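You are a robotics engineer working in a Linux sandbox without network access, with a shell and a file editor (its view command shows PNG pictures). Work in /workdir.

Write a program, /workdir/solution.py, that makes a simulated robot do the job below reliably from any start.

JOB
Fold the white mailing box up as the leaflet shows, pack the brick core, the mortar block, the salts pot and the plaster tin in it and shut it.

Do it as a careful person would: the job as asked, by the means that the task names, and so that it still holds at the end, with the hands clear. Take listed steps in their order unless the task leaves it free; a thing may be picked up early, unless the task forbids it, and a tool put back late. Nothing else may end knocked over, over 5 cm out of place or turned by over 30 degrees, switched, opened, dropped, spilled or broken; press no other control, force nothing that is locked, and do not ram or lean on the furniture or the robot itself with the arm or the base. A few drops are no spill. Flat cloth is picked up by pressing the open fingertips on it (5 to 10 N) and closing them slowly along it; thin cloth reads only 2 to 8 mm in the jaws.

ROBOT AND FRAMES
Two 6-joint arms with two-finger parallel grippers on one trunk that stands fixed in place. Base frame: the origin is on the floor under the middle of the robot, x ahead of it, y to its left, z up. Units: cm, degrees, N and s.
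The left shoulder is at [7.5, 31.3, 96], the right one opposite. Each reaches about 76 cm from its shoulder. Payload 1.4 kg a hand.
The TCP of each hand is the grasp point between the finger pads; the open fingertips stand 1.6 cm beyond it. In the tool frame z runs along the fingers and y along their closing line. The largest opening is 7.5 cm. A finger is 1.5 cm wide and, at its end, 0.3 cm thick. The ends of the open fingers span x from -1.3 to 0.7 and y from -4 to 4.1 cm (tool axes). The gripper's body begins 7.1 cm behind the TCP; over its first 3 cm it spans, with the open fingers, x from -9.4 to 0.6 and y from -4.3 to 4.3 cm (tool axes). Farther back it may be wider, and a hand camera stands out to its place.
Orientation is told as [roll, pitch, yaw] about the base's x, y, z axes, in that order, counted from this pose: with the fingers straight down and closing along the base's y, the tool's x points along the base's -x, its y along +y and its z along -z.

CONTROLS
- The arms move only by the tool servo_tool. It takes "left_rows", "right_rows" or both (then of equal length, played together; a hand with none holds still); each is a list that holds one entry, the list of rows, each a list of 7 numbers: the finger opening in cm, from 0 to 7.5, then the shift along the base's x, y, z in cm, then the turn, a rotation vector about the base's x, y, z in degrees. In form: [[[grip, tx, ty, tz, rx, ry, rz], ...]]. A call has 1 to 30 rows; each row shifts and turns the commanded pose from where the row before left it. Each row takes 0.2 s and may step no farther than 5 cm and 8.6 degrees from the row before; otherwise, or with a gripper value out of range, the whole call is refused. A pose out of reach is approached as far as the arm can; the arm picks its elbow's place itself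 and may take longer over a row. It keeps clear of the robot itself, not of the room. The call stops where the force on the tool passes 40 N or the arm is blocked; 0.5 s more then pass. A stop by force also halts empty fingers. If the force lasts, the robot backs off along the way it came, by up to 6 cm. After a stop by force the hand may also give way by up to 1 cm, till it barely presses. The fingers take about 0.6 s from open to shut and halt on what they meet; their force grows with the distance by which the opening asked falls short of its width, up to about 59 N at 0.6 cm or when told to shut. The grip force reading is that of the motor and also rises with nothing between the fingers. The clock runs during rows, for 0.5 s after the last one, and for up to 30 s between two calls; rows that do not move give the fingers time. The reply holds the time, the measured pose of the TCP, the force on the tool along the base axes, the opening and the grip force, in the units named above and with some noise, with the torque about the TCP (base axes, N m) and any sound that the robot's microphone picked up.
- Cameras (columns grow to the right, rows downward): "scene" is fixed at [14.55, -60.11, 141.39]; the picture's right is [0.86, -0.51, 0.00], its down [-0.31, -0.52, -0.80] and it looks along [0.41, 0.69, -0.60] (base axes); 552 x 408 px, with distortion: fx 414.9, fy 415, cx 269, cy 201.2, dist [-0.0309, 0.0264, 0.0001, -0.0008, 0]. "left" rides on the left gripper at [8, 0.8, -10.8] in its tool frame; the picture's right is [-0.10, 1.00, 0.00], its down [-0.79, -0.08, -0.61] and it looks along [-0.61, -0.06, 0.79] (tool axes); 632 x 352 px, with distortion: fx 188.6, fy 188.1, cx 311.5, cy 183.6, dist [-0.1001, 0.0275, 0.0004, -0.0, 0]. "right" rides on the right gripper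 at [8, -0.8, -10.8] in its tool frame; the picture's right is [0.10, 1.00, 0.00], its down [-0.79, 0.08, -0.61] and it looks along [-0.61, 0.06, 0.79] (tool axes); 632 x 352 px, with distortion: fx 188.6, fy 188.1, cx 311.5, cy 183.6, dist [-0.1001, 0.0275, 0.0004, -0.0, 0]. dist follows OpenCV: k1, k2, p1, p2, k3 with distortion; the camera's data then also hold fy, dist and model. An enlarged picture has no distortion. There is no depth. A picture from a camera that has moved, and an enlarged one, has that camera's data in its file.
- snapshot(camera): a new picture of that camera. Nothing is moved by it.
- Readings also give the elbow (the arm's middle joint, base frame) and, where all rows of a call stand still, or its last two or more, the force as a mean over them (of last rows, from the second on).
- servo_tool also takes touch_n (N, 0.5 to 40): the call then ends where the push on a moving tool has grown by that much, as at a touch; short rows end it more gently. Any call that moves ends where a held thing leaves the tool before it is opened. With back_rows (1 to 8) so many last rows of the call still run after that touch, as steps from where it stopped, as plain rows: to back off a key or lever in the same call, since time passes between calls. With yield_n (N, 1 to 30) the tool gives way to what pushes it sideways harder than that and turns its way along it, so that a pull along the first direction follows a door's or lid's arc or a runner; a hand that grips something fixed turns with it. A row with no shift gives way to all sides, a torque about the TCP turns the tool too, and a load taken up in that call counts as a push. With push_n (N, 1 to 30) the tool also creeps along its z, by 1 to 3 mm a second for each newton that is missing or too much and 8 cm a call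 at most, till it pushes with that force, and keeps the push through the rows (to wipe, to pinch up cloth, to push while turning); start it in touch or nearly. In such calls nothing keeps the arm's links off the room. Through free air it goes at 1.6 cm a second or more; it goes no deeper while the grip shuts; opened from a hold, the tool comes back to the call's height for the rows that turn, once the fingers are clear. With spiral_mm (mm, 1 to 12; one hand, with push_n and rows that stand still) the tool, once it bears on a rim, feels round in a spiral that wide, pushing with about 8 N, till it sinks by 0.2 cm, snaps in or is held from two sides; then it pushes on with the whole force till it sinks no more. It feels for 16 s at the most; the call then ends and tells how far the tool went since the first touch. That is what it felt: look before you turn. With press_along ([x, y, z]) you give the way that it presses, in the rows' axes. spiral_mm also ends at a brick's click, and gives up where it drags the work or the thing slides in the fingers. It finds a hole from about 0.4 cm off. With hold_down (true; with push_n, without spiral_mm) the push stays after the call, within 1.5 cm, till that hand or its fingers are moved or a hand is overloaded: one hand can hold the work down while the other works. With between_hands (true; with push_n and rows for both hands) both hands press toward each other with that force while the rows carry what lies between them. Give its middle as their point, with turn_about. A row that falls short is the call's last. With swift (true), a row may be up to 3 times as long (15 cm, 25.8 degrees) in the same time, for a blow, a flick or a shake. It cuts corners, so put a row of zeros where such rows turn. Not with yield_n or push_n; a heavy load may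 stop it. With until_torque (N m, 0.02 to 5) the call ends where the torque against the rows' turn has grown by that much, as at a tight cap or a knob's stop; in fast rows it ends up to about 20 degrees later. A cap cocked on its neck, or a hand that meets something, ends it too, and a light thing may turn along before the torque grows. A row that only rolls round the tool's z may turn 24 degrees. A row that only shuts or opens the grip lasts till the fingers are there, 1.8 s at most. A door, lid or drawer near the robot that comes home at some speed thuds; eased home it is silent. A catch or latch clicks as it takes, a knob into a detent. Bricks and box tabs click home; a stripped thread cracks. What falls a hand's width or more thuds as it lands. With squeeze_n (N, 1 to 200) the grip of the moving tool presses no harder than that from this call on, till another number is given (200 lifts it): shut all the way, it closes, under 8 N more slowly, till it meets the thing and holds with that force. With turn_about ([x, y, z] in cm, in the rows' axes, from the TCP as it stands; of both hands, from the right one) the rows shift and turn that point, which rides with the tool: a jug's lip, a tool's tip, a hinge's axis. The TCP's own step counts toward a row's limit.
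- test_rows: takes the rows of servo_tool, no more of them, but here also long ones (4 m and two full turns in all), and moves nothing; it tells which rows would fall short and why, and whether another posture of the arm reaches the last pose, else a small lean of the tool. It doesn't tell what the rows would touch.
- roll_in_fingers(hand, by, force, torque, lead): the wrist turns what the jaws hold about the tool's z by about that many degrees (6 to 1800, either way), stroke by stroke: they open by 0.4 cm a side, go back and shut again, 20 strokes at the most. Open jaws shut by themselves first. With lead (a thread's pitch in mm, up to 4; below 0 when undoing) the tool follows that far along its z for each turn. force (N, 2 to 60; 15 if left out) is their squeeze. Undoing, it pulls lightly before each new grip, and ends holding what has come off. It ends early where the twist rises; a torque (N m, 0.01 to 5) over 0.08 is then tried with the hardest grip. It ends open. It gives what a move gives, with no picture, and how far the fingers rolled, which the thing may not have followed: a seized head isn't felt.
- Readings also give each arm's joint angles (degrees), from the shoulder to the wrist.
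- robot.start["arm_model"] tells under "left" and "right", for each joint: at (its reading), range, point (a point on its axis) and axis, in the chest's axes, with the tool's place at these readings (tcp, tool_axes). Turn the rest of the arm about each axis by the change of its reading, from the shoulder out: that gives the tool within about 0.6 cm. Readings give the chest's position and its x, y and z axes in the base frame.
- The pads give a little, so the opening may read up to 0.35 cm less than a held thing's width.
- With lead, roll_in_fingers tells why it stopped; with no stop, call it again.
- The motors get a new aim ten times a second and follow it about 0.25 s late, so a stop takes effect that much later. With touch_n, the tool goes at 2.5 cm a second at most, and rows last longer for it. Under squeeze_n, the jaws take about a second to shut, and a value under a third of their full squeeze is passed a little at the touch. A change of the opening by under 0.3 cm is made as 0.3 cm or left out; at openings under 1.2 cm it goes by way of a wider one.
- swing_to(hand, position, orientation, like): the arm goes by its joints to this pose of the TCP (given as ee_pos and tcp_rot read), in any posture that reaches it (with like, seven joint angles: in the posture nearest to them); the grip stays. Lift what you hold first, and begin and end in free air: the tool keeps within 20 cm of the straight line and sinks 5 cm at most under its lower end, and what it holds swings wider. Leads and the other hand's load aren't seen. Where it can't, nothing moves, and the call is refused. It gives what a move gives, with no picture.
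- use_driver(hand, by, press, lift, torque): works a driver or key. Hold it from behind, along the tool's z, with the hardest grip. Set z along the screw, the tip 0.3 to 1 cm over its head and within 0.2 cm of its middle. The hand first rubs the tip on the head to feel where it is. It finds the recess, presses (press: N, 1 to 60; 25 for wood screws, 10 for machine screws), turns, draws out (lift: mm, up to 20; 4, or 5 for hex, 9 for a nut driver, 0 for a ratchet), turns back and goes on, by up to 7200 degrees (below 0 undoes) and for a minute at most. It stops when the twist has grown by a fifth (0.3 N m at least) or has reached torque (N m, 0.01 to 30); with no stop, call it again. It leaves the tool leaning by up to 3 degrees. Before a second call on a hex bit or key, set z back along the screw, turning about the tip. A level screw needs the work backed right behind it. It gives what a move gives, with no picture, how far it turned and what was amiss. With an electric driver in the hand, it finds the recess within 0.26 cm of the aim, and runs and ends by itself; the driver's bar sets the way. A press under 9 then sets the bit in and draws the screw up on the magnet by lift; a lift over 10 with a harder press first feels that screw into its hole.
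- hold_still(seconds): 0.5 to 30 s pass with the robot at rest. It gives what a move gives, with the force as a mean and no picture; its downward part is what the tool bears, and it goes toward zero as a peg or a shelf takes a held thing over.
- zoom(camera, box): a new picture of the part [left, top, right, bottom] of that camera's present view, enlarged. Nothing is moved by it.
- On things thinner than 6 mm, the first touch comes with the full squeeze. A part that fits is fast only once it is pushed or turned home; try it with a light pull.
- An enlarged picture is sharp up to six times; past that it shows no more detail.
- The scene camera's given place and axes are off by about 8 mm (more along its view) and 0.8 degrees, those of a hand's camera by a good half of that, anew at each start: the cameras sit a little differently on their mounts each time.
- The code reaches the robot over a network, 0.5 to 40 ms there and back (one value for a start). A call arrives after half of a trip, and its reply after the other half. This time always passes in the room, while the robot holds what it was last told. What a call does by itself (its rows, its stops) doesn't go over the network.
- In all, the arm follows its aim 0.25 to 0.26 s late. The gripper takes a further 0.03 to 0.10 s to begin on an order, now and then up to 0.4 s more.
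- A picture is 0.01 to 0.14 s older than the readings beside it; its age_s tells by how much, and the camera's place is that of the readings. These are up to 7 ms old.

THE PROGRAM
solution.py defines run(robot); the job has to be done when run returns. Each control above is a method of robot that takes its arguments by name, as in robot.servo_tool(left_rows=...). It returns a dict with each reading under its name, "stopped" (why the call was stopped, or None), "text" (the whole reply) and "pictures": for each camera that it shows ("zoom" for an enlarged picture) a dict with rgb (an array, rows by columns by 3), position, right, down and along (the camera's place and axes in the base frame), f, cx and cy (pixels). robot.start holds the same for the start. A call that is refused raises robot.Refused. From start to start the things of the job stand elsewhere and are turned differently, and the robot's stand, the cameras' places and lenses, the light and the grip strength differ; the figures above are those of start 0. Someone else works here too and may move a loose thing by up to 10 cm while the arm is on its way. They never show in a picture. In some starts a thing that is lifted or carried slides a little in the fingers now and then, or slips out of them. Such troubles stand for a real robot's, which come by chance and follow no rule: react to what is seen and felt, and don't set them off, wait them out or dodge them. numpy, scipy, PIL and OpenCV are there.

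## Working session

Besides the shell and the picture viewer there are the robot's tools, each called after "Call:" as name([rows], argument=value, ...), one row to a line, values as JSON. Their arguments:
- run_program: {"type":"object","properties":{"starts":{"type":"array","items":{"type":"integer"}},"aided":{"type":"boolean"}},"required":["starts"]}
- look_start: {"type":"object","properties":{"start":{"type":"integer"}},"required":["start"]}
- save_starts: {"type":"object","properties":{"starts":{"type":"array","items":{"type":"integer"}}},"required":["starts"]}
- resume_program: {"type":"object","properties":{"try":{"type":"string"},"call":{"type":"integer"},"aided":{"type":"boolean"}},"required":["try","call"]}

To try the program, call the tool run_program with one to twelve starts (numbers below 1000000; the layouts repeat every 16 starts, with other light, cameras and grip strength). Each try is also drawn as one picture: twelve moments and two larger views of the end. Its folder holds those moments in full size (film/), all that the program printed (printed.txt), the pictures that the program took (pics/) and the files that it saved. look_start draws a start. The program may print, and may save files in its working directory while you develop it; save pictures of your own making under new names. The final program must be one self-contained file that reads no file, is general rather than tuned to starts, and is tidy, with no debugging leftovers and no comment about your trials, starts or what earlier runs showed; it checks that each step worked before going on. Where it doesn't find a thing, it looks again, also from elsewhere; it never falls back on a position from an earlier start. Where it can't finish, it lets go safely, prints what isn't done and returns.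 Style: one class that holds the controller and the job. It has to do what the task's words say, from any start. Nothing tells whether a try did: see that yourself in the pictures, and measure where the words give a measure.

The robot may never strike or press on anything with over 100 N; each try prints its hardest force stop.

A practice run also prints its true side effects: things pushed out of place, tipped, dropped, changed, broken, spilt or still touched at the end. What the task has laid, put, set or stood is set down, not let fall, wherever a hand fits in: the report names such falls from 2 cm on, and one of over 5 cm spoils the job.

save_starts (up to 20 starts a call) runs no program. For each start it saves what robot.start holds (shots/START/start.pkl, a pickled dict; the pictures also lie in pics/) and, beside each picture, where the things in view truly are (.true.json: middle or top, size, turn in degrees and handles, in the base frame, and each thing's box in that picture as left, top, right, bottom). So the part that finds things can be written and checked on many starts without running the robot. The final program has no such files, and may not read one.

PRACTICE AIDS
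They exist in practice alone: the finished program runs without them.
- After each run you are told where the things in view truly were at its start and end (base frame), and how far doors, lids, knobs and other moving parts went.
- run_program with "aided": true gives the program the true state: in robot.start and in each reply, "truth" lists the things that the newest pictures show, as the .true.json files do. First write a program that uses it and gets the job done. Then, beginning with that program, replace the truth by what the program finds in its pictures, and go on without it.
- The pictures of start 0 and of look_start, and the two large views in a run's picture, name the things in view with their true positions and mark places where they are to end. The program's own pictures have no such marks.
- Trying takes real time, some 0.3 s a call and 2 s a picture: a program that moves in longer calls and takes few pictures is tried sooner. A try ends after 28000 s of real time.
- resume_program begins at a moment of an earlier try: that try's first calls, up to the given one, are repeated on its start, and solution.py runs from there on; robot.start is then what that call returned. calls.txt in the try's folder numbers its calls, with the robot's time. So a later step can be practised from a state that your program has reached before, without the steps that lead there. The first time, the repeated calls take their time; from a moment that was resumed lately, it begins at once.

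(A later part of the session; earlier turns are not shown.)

```bash
cd /workdir && cat src/e_job.py
```

```text
    # ------------------------------------------------------------ carrying them out

    def note(self, *a):
        pass

    def park(self, hand):
        self.travel(hand, Way(MOUNT[hand] * (1, 1.3, 1) + (22, 0, 4), DOWN, self.now[hand].gap))

    def let_go(self):
        for hand in HANDS:
            ways, self.retreat[hand] = self.retreat[hand], []
            if ways:
                self.follow({hand: ways})

    def approach(self, hand, ways):
        """Go to the first of these ways, with the other hand clear of all of them."""
        other = OTHER[hand]
        if not self.retreat[other] and self.crowding(self.judge(hand, ways, 1)[1], self.present_balls(other)).max() > 0.5:
            self.park(other)
        self.travel(hand, ways[0])

    @staticmethod
    def ways(plan, hand):
        return plan.roles[hand][0](plan.settings[hand])[0]

    def best_plan(self, works, help=None, may_slide=False):
        plans = [self.choose({hand: work, **({OTHER[hand]: help} if help else {})}, may_slide)
                 for work in works for hand in HANDS]
        return min(plans, key=lambda plan: plan.cost)

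    def arrange(self, works, help=None, may_slide=True):
        """Plan a step. Where it is awkward, first slide the box to a better place."""
        plan = self.best_plan(works, help)
        self.note("plan", plan)
        if may_slide and plan.cost > 4.5 and self.handles():
            elsewhere = self.best_plan(works, help, True)
            self.note("else", elsewhere)
            if elsewhere.cost < plan.cost - 1.5:
                self.slide(*elsewhere.slide.values())
                plan = self.choose(elsewhere.roles, like=elsewhere)
                self.note("then", plan)
        if plan.cost > 15:
            raise Setback("the hands can't get there")
        self.tried.append({(hand, name): value for hand, each in plan.settings.items() for name, value in each.items()})
        return plan

    def team_up(self, works, hold=None, may_slide=True):
        """Have one hand hold the box, if need be, and the other wait over its work. Gives that hand and its ways."""
        plan = self.arrange(works, hold, may_slide)
        hand = next(iter(plan.roles))
        if hold:
            holder = OTHER[hand]
            self.approach(holder, self.ways(plan, holder))
            self.look((holder,))
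            ways = self.ways(plan, holder)
            force = ways[-1].force
            self.follow({holder: ways[1:-1] + [ways[-1]._replace(force=0.6 * force)]})
            spare = FIRM - length(np.array(self.reading[holder + "_wrist_force"]))
            self.follow({holder: [ways[-1]._replace(force=force * min(1, 0.6 + spare / length(force)))]})
            self.note("holds", length(force), length(np.array(self.reading[holder + "_wrist_force"])))
            self.retreat[holder] = [ways[1]._replace(step=0.2 if ways[1].gap > 5 else 1), ways[0]]
            self.doubt(0.2, 0.5)
        self.approach(hand, self.ways(plan, hand))
        self.look()
        return hand, self.ways(plan, hand)

    def touch_on(self, hand, ways):
        """All ways begin with a hover, a place close by the work and the first touch."""
        self.follow({hand: ways[1:2]})
        self.settle(hand)
        self.follow({hand: ways[2:3]})

    def leave(self, hand, ways, dwell=0):
        """A crease that is held for a while springs back less."""
        if dwell:
            self.reading = self.robot.hold_still(seconds=dwell)
        self.follow({hand: ways})
        self.let_go()

    def play(self, hand, ways, *stops, dwell=0):
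        """Follow the ways in a few goes."""
        self.touch_on(hand, ways)
        for a, b in zip((3,) + stops, stops + (-2,)):
            self.follow({hand: ways[a:b]})
        self.leave(hand, ways[-2:], dwell)

    def pry(self, hand, ways):
        """Press a fingertip against an edge till it pushes just as meant, then lift without a pause."""
        self.touch_on(hand, ways)
        self.follow({hand: ways[3:4]})
        extra = NONE
        for _ in range(3):
            self.follow({hand: [self.bearable(hand, ways[4]._replace(force=ways[4].force + extra))]})
            wrong = (self.felt(hand) - ways[4].force) * (1, 1, 0)
            if length(wrong) < 0.6:
                break
            extra = np.clip(extra - wrong, -2.5, 2.5)
        self.follow({hand: [way._replace(force=way.force + extra) for way in ways[5:-2]]})
        self.leave(hand, ways[-2:], 8)

    def bend(self, hand, ways, dwell=0):
        """Follow the ways as hard as it takes."""
        self.touch_on(hand, ways)
        self.push_on({hand: ways[3:-2]})
        self.leave(hand, ways[-2:], dwell)

    def twist(self, hand, ways, peak, dwell):
        """Follow the ways of a pinch, with a pause at one of them."""
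        self.touch_on(hand, ways)
        self.held[hand] = "card"
        for way in ways[3:peak + 1]:
            self.follow({hand: [way]})
        if dwell:
            self.reading = self.robot.hold_still(seconds=dwell)
        if ways[peak + 1:-2]:
            self.follow({hand: ways[peak + 1:-2]})
        self.held[hand] = None
        self.leave(hand, ways[-2:])

    def push_on(self, paths):
        """Play the ways one by one, pushing harder where the fingertips fall behind."""
        extra = {hand: NONE for hand in paths}
        stages = [dict(zip(paths, ways)) for ways in zip(*paths.values())]
        for stage in stages:
            for _ in range(3):
                self.follow({hand: [self.bearable(hand, way._replace(force=way.force + extra[hand]))]
                             for hand, way in stage.items()})
                worst = 0
                for hand, way in stage.items():
                    short = -self.miss(hand)
                    short -= way.loose * np.clip(dot(short, way.loose), -0.3, 0.8)
                    more = 0.85 * extra[hand] + np.clip(short, -1.5, 1.5) * (1.0, 1.0, 3.0)
                    extra[hand] = more * min(1, 1 / (length(more / (5, 5, 14)) + 1e-9))
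                    worst = max(worst, length(short * (1, 1, 1.5)))
                if worst < (0.45 if stage is stages[-1] else 0.8):
                    break
            if worst > 2.7:
                for hand in paths:
                    self.withdraw(hand)
                raise Setback("the card didn't move as it should")

    def withdraw(self, hand):
        """Stop pushing and draw the fingers back."""
        p, R = self.true_pose(hand)
        gap = min(self.now[hand].gap * 2, OPEN)
        self.follow({hand: [Way(p, R, gap, step=1), Way(p + 7 * unit(UP - R[:, 2]), R, gap, step=1.5)]})

    # ------------------------------------------------------------ the steps

    def calibrate(self):
        """Look at the flat card with each hand from varied postures."""
        for hand in HANDS:
            seen = []

            def build(a):
                R = turn(vec(a["about x"], a["about y"], 0)) @ turn(UP, a["heading"]) @ DOWN
                p = vec(self.box[0] + a["x"], self.box[1] + a["y"] * np.sign(MOUNT[hand][1]), TABLE + a["z"])
                at, axis = self.camera_mount[hand]
                facing = dot(apply(R, axis[:, 2]), unit(self.on_card("base", 0, 4) - p - apply(R, at)))
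                wrist = arm_joints(hand, p, R)[..., 3:] / (25, 25, 60)
                alike = sum(np.exp(-dot(wrist - old, wrist - old) / 2) for old in seen)
                return [Way(p, R, 0.0)], alike + 3 * (1 - facing)

            ranges = {"x": (-12, 6), "y": (-5, 16), "z": (8, 16), "about x": (-35, 35), "about y": (-35, 35),
                      "heading": (-180, 180)}
            ways = []
            for _ in range(6):
                ways += self.ways(self.choose({hand: (build, ranges)}, count=120), hand)
                seen.append(arm_joints(hand, *ways[-1][:2])[3:] / (25, 25, 60))
            for i in np.argsort([wrist[2] for wrist in seen]):
                self.approach(hand, [ways[i]])
                self.look((hand,))
            self.park(hand)

    def survey(self):
        for hand in HANDS:
            self.park(hand)
        self.find_card()
        self.nearest = self.box[0] - 8
        self.calibrate()
        self.find_things()

    def handles(self, stages=None):
        """The ways in which the box can be taken hold of as it is now."""
        if self.clicks >= 2:
            return [self.handling(stages)]
        return [self.towing(side, stages) for side in ("side+", "side-") if self.angle(side) > 55]

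    def slide(self, x, y, angle):
        """Shift and turn the box on the table."""
        pose = [0, 1, 5]
        goal = self.box[pose] + (x, y, angle)

        def stages():
            boxes = np.tile(self.box, (5, 1))
            boxes[:, pose] = np.linspace(self.box[pose], goal, 5)
            return list(boxes)

        self.twist(*self.team_up(self.handles(stages), may_slide=False), 6, 0)
        self.box[pose] = goal
        self.doubt(1.5, 4)
        self.check()

    def raise_side(self, side):
        s = PANELS[side].outward[0]
        us = sorted((s, -5.5 * s))
        if self.angle(side) < 13:
            work = self.prying(side, (-4, 4), 50, 9.3, 4.5)
            self.pry(*self.team_up([work], self.pressing(us, (-3.5, 3.5), 25, (2.5 * s, 0))))
            self.check(**{side: 24})
        if self.angle(side) >= 13:
            work = self.pushing(side, (-5, 5), 151, 18, 2.0, 1.3)
            self.bend(*self.team_up([work], self.pressing(us, (-3.5, 3.5), 24)), dwell=12)
            self.check(**{side: 88}, **{ear: -22 for ear in NAMES if PANELS[ear].parent == side})

    def fold_ear(self, ear):
        self.bend(*self.team_up([self.poking(ear, 152)], self.pressing((-6, 6), (-6, 6), 15)), dwell=12)
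        self.check(**{ear: 88, PANELS[ear].parent: 87})

    def square_side(self, side):
        hold = self.pressing((-6, 6), (-5, 5), 15)
        self.play(*self.team_up([self.pushing(side, (-5, 5), 95, 18)], hold))
        self.check(**{side: 88})

    def raise_front(self, front):
        def lifted():
            return self.on_card("inner", 0, -19.1)[2] - self.on_card("base", 0, 0)[2] > 1.3

        if not lifted():
            work = self.prying(front, (-2, 2), 33, 7, 2.8, 0.7)
            self.pry(*self.team_up([work], self.pressing((-3, 3), (-1, 4), 22, (0, -1.5))))
            self.check(front=13, top=0, inner=0)
        if lifted():
            work = self.pushing(front, (-2, 2), 100, 26, 4.5, 4.5)
            self.bend(*self.team_up([work], self.pressing((-3, 3), (0, 4), 19)), dwell=10)
            self.check(front=52, top=self.angle("top") + 5, inner=3)

    def roll_front(self):
        if self.angle("top") + self.angle("inner") < 150:
            hand, ways = self.team_up([self.rolling()], self.pressing((-3, 3), (2, 5), 19))
            self.touch_on(hand, ways)
            self.push_on({hand: ways[3:-3]})
            for _ in range(4):
                self.follow({hand: [ways[-3]._replace(gap=1.9), ways[-3]._replace(gap=0)]})
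                self.reading = self.robot.hold_still(seconds=1)
                self.note("gap", self.reading[hand + "_finger_gap"], self.reading[hand + "_grip_force"])
                if self.reading[hand + "_finger_gap"] < 0.95:
                    break
            self.leave(hand, ways[-2:])
            self.check(front=90, top=75, inner=105)
        if self.angle("top") + self.angle("inner") >= 150 and self.clicks < 2:
            self.play(*self.team_up([self.seating()]))
            self.check(front=90, top=90, inner=90)

    def raise_back(self, back):
        self.twist(*self.team_up([self.tipping()]), 10, 10)
        self.check(back=31, lid=0)

    def fold_wing(self, wing):
        works = [self.winging(wing, back) for back in (35, 55)]
        self.twist(*self.team_up(works, self.pressing((-6, 6), (-4.5, -1), 15)), 8, 12)
        self.check(**{wing: 92, "back": 32, "lid": 0, "flap": 0})

    def fold_flap(self, flap):
        self.twist(*self.team_up([self.flapping(back) for back in (20, 32)], self.clamping()), 8, 10)
        self.check(flap=67, back=25, lid=0)

    def pick_up(self, name):
        """Go over a sample till it is seen to be where it was thought, and take it."""
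        for _ in range(4):
            if name not in self.places:
                self.find_things()
            free = [spot for spot in SPOTS if all(length(spot - other) > 3 for other in self.packed.values())]
            plan = self.arrange([self.carrying(name, spot) for spot in free])
            hand, planned = next(iter(plan.roles)), self.places[name]
            self.approach(hand, self.ways(plan, hand))
            self.find_things()
            if length(self.places[name] - planned) < 2:
                break
        else:
            raise Setback("the %s keeps moving" % name)
        middle = self.ways(plan, hand)[6].p
        spot = min(free, key=lambda spot: length(self.on_card("base", *spot) - middle))
        self.load = self.choose({hand: self.carrying(name, spot)}, like=plan)
        ways = self.ways(self.load, hand)
        self.travel(hand, ways[0])
        self.settle(hand, 0.25)
        self.follow({hand: ways[1:2]})
        self.settle(hand, 0.25)
        self.follow({hand: ways[2:3]}, squeeze_n=15)
        del self.places[name]
        if abs(self.reading[hand + "_finger_gap"] - SIZES[name][0]) > 1:
            self.follow({hand: ways[1::-1]}, squeeze_n=200)
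            raise Setback("the %s isn't in the fingers as it should be" % name)
        self.held[hand] = name
        self.follow({hand: ways[3:4]})

    def pack(self, name):
        if name not in self.held.values():
            self.pick_up(name)
        hand = next(iter(self.load.roles))
        self.travel(hand, self.ways(self.load, hand)[4])
        self.doubt(0.5, 2)
        self.look()
        ways = self.ways(self.load, hand)
        self.follow({hand: [way._replace(gap=0) for way in ways[4:7]]})
        still_held, self.held[hand] = self.holds(hand), None
        self.follow({hand: [ways[6]._replace(force=NONE, step=1)]}, squeeze_n=200)
        self.follow({hand: ways[7:]})
        if still_held:
            self.packed[name] = (turn(UP, -self.box[5]) @ (ways[6].p - self.box[:3]))[:2]
        self.check()

    def shut(self):
        plan = self.arrange([self.closing()], self.tucking())
        hand, other = plan.roles
        self.approach(other, self.ways(plan, other))
        self.travel(hand, self.ways(plan, hand)[0])
        self.look()
        ways = {each: self.ways(plan, each) for each in HANDS}
        for each in (other, hand):
            self.touch_on(each, ways[each])
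        self.push_on({hand: ways[hand][3:12]})
        self.follow({hand: ways[hand][12:15]})
        self.follow({other: ways[other][12:14]})
        self.settle(other)
        self.push_on({each: ways[each][14:-2] for each in HANDS})
        self.leave(hand, ways[hand][-2:], 8)
        self.leave(other, ways[other][-2:])
        self.check(lid=93, back=88, flap=86)

    # ------------------------------------------------------------ the job

    def persist(self, step, *arguments, done, enough=None, tries=8):
        """Repeat a step, each time in another way, till it has worked. From the third try on, less is enough."""
        self.elbow_room, self.tried = 0.0, []
        for attempt in range(tries + 1):
            if done() or (attempt >= 2 and enough and enough()):
                return
            if attempt < tries:
                self.shunned = list(self.tried)
                try:
                    self.note("try", step.__name__, *arguments)
                    step(*arguments)
                except Setback as setback:
                    self.note("setback", setback)
                    self.let_go()
                    self.check()
        raise Unfinished(" ".join([step.__name__.replace("_", " "), *arguments]))

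    def fold(self, step, name, good, enough):
        self.persist(step, name, done=lambda: self.angle(name) >= good, enough=lambda: self.angle(name) >= enough)

    def by_ease(self, kind):
        """The panels of a kind that are still to be folded, the handiest first."""
        return sorted((name for name in NAMES if kind in name),
                      key=lambda name: (self.angle(name) > 60, abs(self.hinge(name)[0][0] - 37)))

    def steps(self):
        S = [self.survey]
        S += [lambda i=i: self.fold(self.raise_side, self.by_ease("side")[0], 80, 70) for i in range(2)]
        S += [lambda n=n: self.fold(self.fold_ear, n, 80, 70) for n in NAMES if "ear" in n]
        S += [lambda n=n: self.fold(self.square_side, n, 83, 70) for n in ("side+", "side-")]
        S += [lambda: self.fold(self.raise_front, "front", 40, 30)]
        S += [lambda: self.persist(self.roll_front, done=lambda: self.clicks >= 2)]
        S += [lambda: self.fold(self.raise_back, "back", 22, 15)]
        S += [lambda n=n: self.fold(self.fold_wing, n, 86, 82) for n in ("wing+", "wing-")]
        S += [lambda: self.fold(self.fold_flap, "flap", 58, 50)]
        S += [lambda n=n: self.persist(self.pack, n, done=lambda: n in self.packed) for n in SIZES]
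        S += [lambda: self.persist(self.shut, done=lambda: self.angle("back") + self.angle("lid") > 170, tries=1)]
        S += [lambda: [self.park(hand) for hand in HANDS]]
        return S


def run(robot):
    job = BoxPacker(robot)
    for step in job.steps():
        step()
```

```bash
cd /workdir && awk '/^== 9 /{p=1} p' runs/065_start42/log.txt | cut -c1-170 | head -130
```

```text
== 9 call 448 t=691 cpu=81
 c448 try raise_front front
 c448 plan 3.6 l{place:0.8 slant:-8.4 flip:0.032} r{u:3 v:3.1 heading:48 lean:-22 effort:0.95}
   . c452 r z0.1 0.3 0.5 0.1 F -0.3 -1.4 -13.3 g 6.08 | 
   . c453 r z-0.1 0.3 0.3 0.2 F -0.3 -1.8 -22.3 g 6.08 | 
 c453 holds 21 26
   . c463 l z0.1 -0.4 -0.0 -0.1 F 0.3 0.1 -4.0 g 3.95 | 
   . c464 l z0.2 -0.4 0.1 -0.0 F 0.3 4.2 -3.9 g 3.98 | 
   . c465 l z0.3 -0.4 0.1 0.0 F 0.4 6.7 -2.5 g 4.0 | 
   . c466 l z5.1 -0.2 3.2 -1.7 F -0.0 0.1 0.9 g 3.95 | 
 c472 check 491/538 front=0 top=0 inner=0 @ 39.1 12.3 169.7
 c472 try raise_front front
 c472 plan 3.4 l{place:-0.37 slant:-7.4 flip:1} r{u:3 v:3.8 heading:57 lean:-22 effort:0.98}
   . c475 r z0.1 0.5 0.4 0.1 F -0.4 -1.3 -13.5 g 6.08 | 
   . c476 r z-0.1 0.5 0.3 0.2 F -0.3 -1.8 -22.8 g 6.08 | 
 c476 holds 22 26
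   . c484 l z0.1 -0.9 -0.1 -0.1 F 0.8 0.2 -4.1 g 3.95 | 
   . c485 l z0.1 -0.9 0.0 -0.1 F 0.8 4.3 -4.4 g 3.98 | 
   . c486 l z0.3 -0.8 0.2 0.0 F 0.9 6.6 -2.8 g 4.0 | 
   . c487 l z0.3 -0.8 0.2 0.0 F -0.0 6.9 -2.3 g 4.03 | 
   . c488 l z4.9 -0.7 3.5 -1.9 F -0.2 0.3 1.6 g 3.95 | 
 c494 check 478/531 front=0 top=0 inner=1 @ 39.2 12.3 169.7
 c494 try raise_front front
 c494 plan 4.2 l{place:-2 slant:7.9 flip:0.26} r{u:-3 v:3.9 heading:119 lean:-37 effort:0.91}
   . c497 r z0.2 -0.0 0.4 0.1 F 0.0 -1.6 -11.9 g 6.08 | 
   . c498 r z0.0 -0.0 0.2 0.3 F 0.0 -1.8 -19.8 g 6.05 | at=39.2,12.3,170/0
 c498 holds 20 24
   . c507 l z0.1 0.0 -0.1 -0.1 F 0.0 0.3 -4.1 g 3.95 | 
   . c508 l z0.1 -0.0 0.1 -0.1 F 0.1 4.4 -3.8 g 3.98 | 
   . c509 l z0.2 0.0 0.2 -0.0 F 0.0 6.7 -2.8 g 4.0 | 
   . c510 l z5.1 -0.2 3.2 -1.7 F -0.1 0.2 1.1 g 3.95 | 
 c516 check 524/581 front=0 top=0 inner=1 @ 39.3 12.3 169.7
 c516 try raise_front front
 c516 plan 3.6 l{place:-2 slant:-4.2 flip:0.57} r{u:2.2 v:4 heading:51 lean:-21 effort:0.98}
   . c520 r z0.1 0.3 0.4 0.1 F -0.4 -1.7 -14.4 g 6.08 | 
   . c521 r z-0.2 0.4 0.4 0.2 F -0.3 -1.9 -23.1 g 6.08 | 
 c521 holds 22 23
   . c530 l z0.0 -0.7 -0.2 -0.1 F 0.7 0.3 -3.6 g 3.95 | 
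   . c531 l z0.0 -0.6 -0.1 -0.1 F 0.5 4.4 -3.8 g 3.98 | 
   . c532 l z0.2 -0.6 0.1 -0.0 F 0.6 6.7 -2.8 g 4.03 | 
   . c533 l z0.2 -0.6 0.1 -0.1 F 0.0 7.0 -2.4 g 4.03 | 
   . c534 l z4.9 -0.6 3.4 -1.9 F 0.1 0.4 1.4 g 3.95 | 
 c540 check 500/554 front=0 top=0 inner=1 @ 39.2 12.3 169.8
 c540 try raise_front front
 c540 plan 3.5 l{place:-2 slant:-7.7 flip:0.037} r{u:1.7 v:3.7 heading:51 lean:-20 effort:0.84}
   . c543 r z0.1 0.3 0.5 0.1 F -0.4 -1.6 -12.3 g 6.1 | 
   . c544 r z-0.0 0.3 0.4 0.2 F -0.3 -1.9 -20.1 g 6.1 | 
 c544 holds 19 22
   . c554 l z0.1 -0.6 -0.2 -0.1 F 0.6 0.3 -4.1 g 3.95 | 
   . c555 l z0.1 -0.6 0.0 -0.1 F 0.5 4.3 -3.7 g 3.98 | 
   . c556 l z0.2 -0.6 0.2 -0.0 F 0.7 6.5 -2.8 g 4.0 | 
   . c557 l z0.2 -0.6 0.2 -0.1 F 0.0 6.9 -2.4 g 4.03 | 
   . c558 l z4.8 -0.6 3.5 -1.9 F -0.1 0.1 0.7 g 3.95 | 
 c564 check 508/552 front=0 top=0 inner=0 @ 39.3 12.3 169.7
 c564 try raise_front front
 c564 plan 4.4 l{place:-0.22 slant:8.2 flip:1} r{u:-1.4 v:4 heading:125 lean:-38 effort:0.82}
   . c567 r z0.3 -0.0 0.4 0.1 F 0.1 -1.3 -10.2 g 6.08 | 
   . c568 r z0.1 -0.1 0.3 0.2 F 0.1 -1.8 -17.8 g 6.05 | 
 c568 holds 18 23
   . c573 l | at=39.3,12.3,170/0
   . c576 l z0.1 -0.0 -0.1 -0.1 F -0.0 0.3 -4.5 g 3.95 | 
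   . c577 l z0.1 -0.1 0.1 -0.1 F 0.0 4.3 -4.1 g 3.98 | 
   . c578 l z0.2 -0.0 0.2 -0.0 F 0.1 6.7 -2.8 g 4.0 | 
   . c579 l z5.1 -0.2 3.2 -1.7 F 0.0 0.1 0.5 g 3.95 | 
 c585 check 571/621 front=0 top=0 inner=0 @ 39.3 12.3 169.8
 c585 try raise_front front
 c585 plan 3.8 l{place:0.25 slant:-3.8 flip:0.78} r{u:2.9 v:4 heading:38 lean:-24 effort:0.8}
   . c588 r z0.2 0.2 0.6 0.1 F -0.5 -1.6 -11.8 g 6.1 | 
   . c589 r z0.0 0.2 0.5 0.2 F -0.4 -1.9 -19.3 g 6.1 | 
 c589 holds 18 21
   . c597 l z0.0 -0.4 -0.1 -0.1 F 0.3 0.2 -4.8 g 3.95 | 
   . c598 l z0.1 -0.4 0.1 -0.1 F 0.2 4.2 -4.7 g 3.98 | 
   . c599 l z0.2 -0.3 0.2 -0.0 F 0.4 6.6 -2.7 g 4.03 | 
   . c600 l z4.9 -0.3 3.2 -1.9 F -0.0 0.1 0.9 g 3.95 | 
 c606 check 547/618 front=0 top=0 inner=-0 @ 39.2 12.4 169.9
 c606 try raise_front front
 c606 plan 4.6 l{place:1.4 slant:35 flip:0.1} r{u:-2.3 v:4 heading:113 lean:-26 effort:0.85}
 c606 else 3.4 l{place:0.99 slant:27 flip:0.23} r{u:1.6 v:3.9 heading:-29 lean:8.2 effort:1} SLIDE{x:-0.22 y:-5.2 turn:-17}
   . c609 r z0.2 0.1 0.5 0.1 F 0.1 -1.6 -11.0 g 6.08 | 
   . c610 r z0.0 -0.0 0.3 0.3 F 0.2 -1.9 -18.5 g 6.05 | 
 c610 holds 19 22
   . c620 l z0.4 0.4 -0.2 -0.1 F -1.6 0.6 -7.0 g 3.95 | at=39.3,12.4,170/0
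   . c621 l z0.4 0.4 0.0 -0.0 F -1.0 4.5 -6.1 g 3.98 | 
   . c622 l z0.4 0.3 -0.3 -0.0 F -1.7 7.9 -6.3 g 4.0 | 
   . c623 l z0.4 0.3 -0.3 -0.0 F 0.2 7.0 -5.8 g 4.0 | 
   . c624 l z6.3 0.6 -0.2 -0.6 F 2.3 6.2 -1.1 g 4.0 | front=26 inner=14 top=18 at=39.3,12.3,170/0
   . c626 l | front=9 inner=-1 top=5
 c630 check 512/580 front=9 top=5 inner=-0 @ 39.3 12.3 170.4
 c630 plan 2.1 l{place:-0.4 slant:24 spin:114 lean:10 follow:4.5} r{u:-0.48 v:3.8 heading:-35 lean:-7.9 effort:0.92}
   . c634 r z0.1 0.0 0.4 0.1 F 0.1 -0.4 -10.7 g 6.08 | 
   . c635 r z-0.1 -0.0 0.2 0.3 F 0.3 -0.0 -17.6 g 6.08 | 
 c635 holds 17 20
   . c643 l z0.3 0.2 0.0 -0.2 F 0.4 0.0 0.2 | 
   . c644 l z0.5 0.1 0.2 -0.0 F 0.5 2.3 2.0 | 
   . c645 l z2.1 0.2 0.3 -0.1 F -0.4 2.0 0.5 | front=16 inner=1 top=8
   . c646 l z3.6 0.2 0.3 -0.1 F -0.2 1.3 1.5 | front=22 inner=4 top=10
   . c647 l z5.0 0.2 0.3 -0.2 F 0.4 0.7 3.0 | front=27 inner=6 top=12
   . c648 l z6.3 0.1 -0.0 -0.1 F -0.2 1.2 2.1 | front=32
   . c649 l z7.6 0.1 -0.1 0.1 F -0.9 1.6 1.4 | front=40 top=14
   . c650 l z8.5 0.0 -0.3 0.2 F -1.1 2.3 -0.3 | front=47 inner=8
   . c651 l z8.8 -0.7 -0.2 0.6 F -0.1 2.1 -1.0 | front=55 top=16
   . c652 l z8.7 -0.7 -0.2 0.6 F 1.1 2.3 -2.3 | 
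   . c653 l z7.9 0.2 -0.1 -0.1 F 2.1 1.9 -1.0 | front=58 top=14
   . c654 l z7.5 0.5 -0.0 -0.3 F 0.9 2.0 -1.2 | front=67
   . c655 l z7.3 0.5 0.4 -0.1 F 0.1 2.1 -0.6 | front=84 inner=4 top=11
   . c656 l z6.8 0.2 0.0 -0.3 F -0.0 2.2 -1.1 | front=90
   . c657 l z6.6 0.1 -1.0 -0.5 F -0.1 3.9 -1.5 | 
   . c658 l z6.5 0.1 -1.0 -0.5 F 0.4 4.5 -0.7 | fe-=95 fe+=95
   . c659 l z6.5 0.0 -0.9 -0.5 F 1.0 4.8 0.1 | fe-=101 fe+=100
   . c661 l | front=52 inner=1 fe-=90 fe+=91 top=7
 c665 check 543/621 front=52 top=7 inner=2 @ 39.3 12.3 170.5
== 10 call 665 t=1048 cpu=127
 c665 try roll_front
 c665 plan 3.8 l{place:0.74 slant:29 flip:1 lean:32} r{u:1.8 v:5 heading:-29 lean:4.7 effort:0.84}
   . c668 r z0.0 -0.0 0.2 0.1 F 0.2 -0.2 -9.5 g 6.08 | 
   . c669 r z-0.1 0.0 0.1 0.2 F 0.1 -0.1 -16.1 g 6.08 | 
 c669 holds 16 20
   . c677 l z6.0 0.1 0.1 -0.2 F 0.4 0.2 0.4 g 7.34 | front=54
   . c678 l z7.3 0.1 0.2 -0.3 F 1.0 0.2 1.2 g 7.34 | front=71
   . c679 l z7.5 0.2 -0.5 -0.5 F 0.1 3.6 -0.2 g 7.31 | front=92 inner=10 fe-=107 s-=83 fe+=106 s+=83 top=18
   . c680 l z7.7 0.2 -0.3 -0.4 F 0.4 3.5 1.8 g 7.31 | 
   . c681 l z7.6 -0.3 -0.0 0.2 F -0.7 3.5 -1.7 g 7.31 | inner=13 fe-=110 fe+=110 top=33 at=39.4,12.3,170/0
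   . c682 l z6.4 -0.3 0.1 0.1 F 0.4 1.7 -2.4 g 7.34 | top=51
   . c683 l z5.3 -0.3 0.3 -0.0 F 1.8 -0.4 -1.6 g 7.34 | fe-=107 fe+=107 top=65
   . c684 l z5.3 -0.4 0.4 0.1 F 1.9 -1.8 -2.7 g 7.36 | 
   . c685 l z4.8 -0.5 0.6 0.5 F -0.0 -1.9 -8.4 g 7.36 | inner=25 top=60
   . c686 l z4.3 -0.5 0.4 0.2 F 1.9 -3.1 -6.4 g 7.39 | inner=27 s-=86 s+=86 top=66
   . c687 l z3.8 -0.5 0.5 0.6 F 0.5 -2.4 -11.9 g 7.39 | inner=44 fe-=105 fe+=105 top=56
   . c688 l z3.6 -0.6 0.3 0.4 F 1.3 -2.7 -12.6 g 7.39 | inner=52 top=52
   . c689 l z3.4 -0.5 0.3 0.2 F 2.6 -3.4 -11.3 g 7.39 | inner=58 fe-=103 fe+=103 top=49
```

```bash
cd /workdir; ls runs/065_start42 runs/065_start42/film
```

```text
runs/065_start42:
calls.txt
film
film.png
log.txt
looks.pkl
pics
printed.txt
rec.pkl
solution.py
state1.pkl
state10.pkl
state2.pkl
state3.pkl
state4.pkl
state5.pkl
state6.pkl
state7.pkl
state8.pkl
state9.pkl

runs/065_start42/film:
00_0s.png
01_44s.png
02_85s.png
03_160s.png
04_224s.png
05_322s.png
06_451s.png
07_632s.png
08_828s.png
09_1021s.png
10_1197s.png
11_1392s.png
```

```bash
cd /workdir && awk '/^   . c689/{p=1} p' runs/065_start42/log.txt | cut -c1-170 | head -70
```

```text
   . c689 l z3.4 -0.5 0.3 0.2 F 2.6 -3.4 -11.3 g 7.39 | inner=58 fe-=103 fe+=103 top=49
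   . c690 l z0.8 1.8 -1.3 -2.0 F 4.2 -2.4 -2.5 g 5.43 | front=88 inner=72 fe-=90 s-=88 fe+=90 s+=88 top=80 at=39.3,12.3,171/0
   . c691 l z1.1 1.9 -0.6 -1.9 F 2.2 -2.6 4.1 g 5.43 | inner=66
   . c692 l z2.4 0.7 0.4 -0.8 F -0.4 -3.0 2.3 g 5.46 | front=84 inner=59 top=66
   ## c693 stopped stopped in row 3 (left hand): the held thing left the tool; the commanded pose is now the measured one
   . c694 l z2.6 -0.7 0.1 -0.1 F 0.5 -2.6 4.6 g 5.07 | inner=63
   . c695 l z2.3 -0.9 -0.2 0.6 F -0.8 -1.1 -1.3 g 4.31 | front=86 inner=73 top=68 at=39.4,12.4,171/0
   . c696 l z1.7 -0.5 -0.2 0.0 F 1.5 -1.2 -0.0 g 4.34 | inner=71 top=70
   . c697 l z1.0 -0.3 -0.3 -0.1 F 2.1 -0.9 -0.2 g 3.02 | front=88 inner=81 top=77
   ## c698 stopped stopped in row 3 (left hand): the held thing left the tool; the commanded pose is now the measured one
   . c699 l z0.7 -0.4 -0.4 -0.2 F 3.2 -1.0 -0.1 | front=90 inner=111 top=69 at=39.3,12.5,171/0
 c700 gap 0.84 38
   . c701 l | front=53 inner=62 s-=85 s+=85 top=42 at=39.4,12.5,171/0
 c705 check 614/685 front=53 top=42 inner=62 @ 39.4 12.5 170.8
 c705 try roll_front
 c705 plan 4.0 l{place:-3.5 slant:-3.7 flip:0.64 lean:19} r{u:1.8 v:4.8 heading:43 lean:-23 effort:0.84}
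   . c709 r z0.2 0.0 0.3 0.1 F 0.9 0.9 -7.5 g 6.08 | 
   . c710 r z0.0 0.1 0.1 0.2 F 0.4 0.5 -15.3 g 6.08 | 
 c710 holds 16 22
   . c718 l z5.6 0.2 -0.2 -0.2 F -0.3 0.6 -1.0 g 7.5 | front=60
   . c719 l z5.1 0.2 -0.4 -0.1 F -0.0 0.6 -1.2 g 7.5 | front=73 inner=66 fe-=100 fe+=103 top=45
   . c720 l z4.4 0.1 -0.9 0.7 F -0.1 1.1 -9.0 g 7.5 | front=84 fe-=115 s-=91 fe+=120 s+=92
   . c721 l z4.4 0.1 -0.9 0.7 F -0.3 1.8 -11.2 g 7.5 | fe-=97 s-=86
   . c722 l z4.3 0.1 -0.8 0.7 F -0.4 2.4 -12.9 g 7.5 | fe-=90
   . c723 l z4.4 0.1 -0.7 1.4 F 0.1 3.1 -19.7 g 5.4 | 
   . c724 l z4.3 0.1 -0.6 1.5 F -0.3 3.4 -22.5 g 5.4 | front=86 top=43
   . c725 l z4.3 0.1 -0.5 1.5 F -0.3 3.5 -25.0 g 5.43 | 
   . c726 l z4.3 0.0 -0.3 2.3 F -0.0 3.1 -29.3 g 5.01 | front=88 inner=70 top=40
   . c727 l z4.2 0.1 -0.3 2.3 F -0.0 2.6 -28.7 g 5.04 | 
   . c728 l z4.2 0.1 -0.3 2.2 F -0.1 2.2 -29.0 g 5.04 | 
   . c729 l z11.0 0.2 -0.2 -0.2 F -0.3 0.2 0.1 g 7.5 | front=53 inner=62 fe-=88 fe+=91 s+=85 top=42
 c729 setback the card didn't move as it should
 c733 check 540/635  @ 39.4 12.6 170.8
 c733 try roll_front
 c733 plan 3.9 l{place:1.1 slant:27 flip:0.53 lean:35} r{u:-2.6 v:4.9 heading:-25 lean:-7.9 effort:0.94}
   . c737 r z0.0 -0.2 0.1 0.1 F 0.7 -0.0 -9.3 g 6.08 | 
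   . c738 r z-0.2 -0.3 -0.0 0.3 F 0.5 -0.1 -17.7 g 6.08 | 
 c738 holds 18 22
   . c747 l z5.3 0.4 -0.3 -0.1 F -1.2 1.2 -1.1 g 7.5 | front=61
   . c748 l z4.7 0.4 -0.5 -0.1 F -1.3 1.6 -2.7 g 7.5 | front=71 inner=66 fe-=96 fe+=101 top=45
   . c749 l z3.8 0.0 -0.3 0.5 F -4.1 2.4 -13.5 g 7.5 | front=84 fe-=101 s-=88 fe+=119 s+=92
   ## c750 stopped stopped in row 3 (left hand): the held thing left the tool; the commanded pose is now the measured one
   . c751 l z3.8 -0.5 0.3 1.0 F -4.0 1.5 -16.7 g 5.26 | inner=82 fe-=90 s-=85 top=30
   . c752 l z3.8 -0.6 0.4 1.0 F -2.9 0.7 -17.9 g 5.26 | front=86
   . c753 l z3.7 -0.6 0.4 1.0 F -1.8 -0.2 -18.9 g 5.26 | 
   ## c754 stopped stopped in row 3 (left hand): the held thing left the tool; the commanded pose is now the measured one
   . c755 l z3.2 -0.3 0.4 1.3 F -4.2 0.7 -28.3 g 5.1 | front=88 inner=86 fe+=117 top=27
   . c756 l z3.2 -0.3 0.4 1.3 F -3.9 0.5 -28.5 g 5.1 | 
   . c757 l z3.1 -0.2 0.5 1.2 F -4.0 0.4 -28.2 g 5.1 | 
   ## c758 stopped stopped in row 3 (left hand): the force on the tool passed its limit at 50 N (the readings are from after the stop); the commanded pose is now the meas
 c763 setback stopped in row 3 (left hand): the force on the tool passed its limit at 50 N (the readings are from after the stop); the commanded pose is now the measured 
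 c766 check 635/727  @ 39.0 11.2 173.0
 c766 try roll_front
 c766 plan 3.3 l{place:-3.1 slant:-6.5 flip:0.15 lean:26} r{u:3 v:4.9 heading:44 lean:-20 effort:0.99}
   . c770 r z0.1 0.4 0.3 0.1 F -0.5 -0.5 -12.3 g 6.08 | front=53 inner=62 fe-=88 fe+=91 s+=85 top=32 at=39.0,11.1,173/0
   . c771 r z-0.0 0.5 0.2 0.2 F -0.5 -0.3 -20.3 g 6.08 | 
 c771 holds 19 22
   . c776 l | at=39.0,11.2,173/0
   . c777 l z6.0 0.1 -0.1 -0.1 F -0.1 0.6 -1.3 g 7.45 | front=59
   . c778 l z5.3 0.1 -0.2 -0.3 F 0.1 0.1 0.2 g 7.45 | front=67 inner=69 top=38
   . c779 l z4.3 -0.0 -0.3 -0.1 F 0.1 -0.4 -3.2 g 7.45 | front=78 inner=72 fe-=100 s-=87 fe+=106 s+=88
   . c780 l z3.7 -0.0 0.2 0.2 F 0.1 -1.1 -4.6 g 7.48 | front=84 fe-=108 s-=90 fe+=114 s+=92
   . c781 l z3.8 0.0 0.1 0.9 F 0.9 -0.7 -11.0 g 5.49 | inner=77 fe-=90 s-=85
   . c782 l z3.7 -0.0 0.1 0.9 F 0.8 -0.8 -13.2 g 5.49 | top=36
   . c783 l z3.7 -0.1 0.1 0.9 F 0.8 -0.9 -15.3 g 5.49 | 
   . c784 l z3.8 -0.1 0.2 1.8 F 1.0 -0.5 -21.2 g 5.21 | front=86 inner=82 top=32
   . c785 l z3.7 -0.2 0.3 1.8 F 0.9 -0.6 -24.0 g 5.21 | inner=84 top=30
   . c786 l z3.6 -0.2 0.3 1.7 F 1.1 -0.8 -26.8 g 5.24 | front=88
   . c787 l z3.6 -0.2 0.7 2.7 F 1.8 -1.1 -32.7 g 4.54 | front=90 inner=100 top=15
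   . c788 l z3.5 -0.1 0.6 2.6 F 1.6 -1.6 -31.8 g 4.51 | fe+=112 at=39.0,11.1,173/0
```

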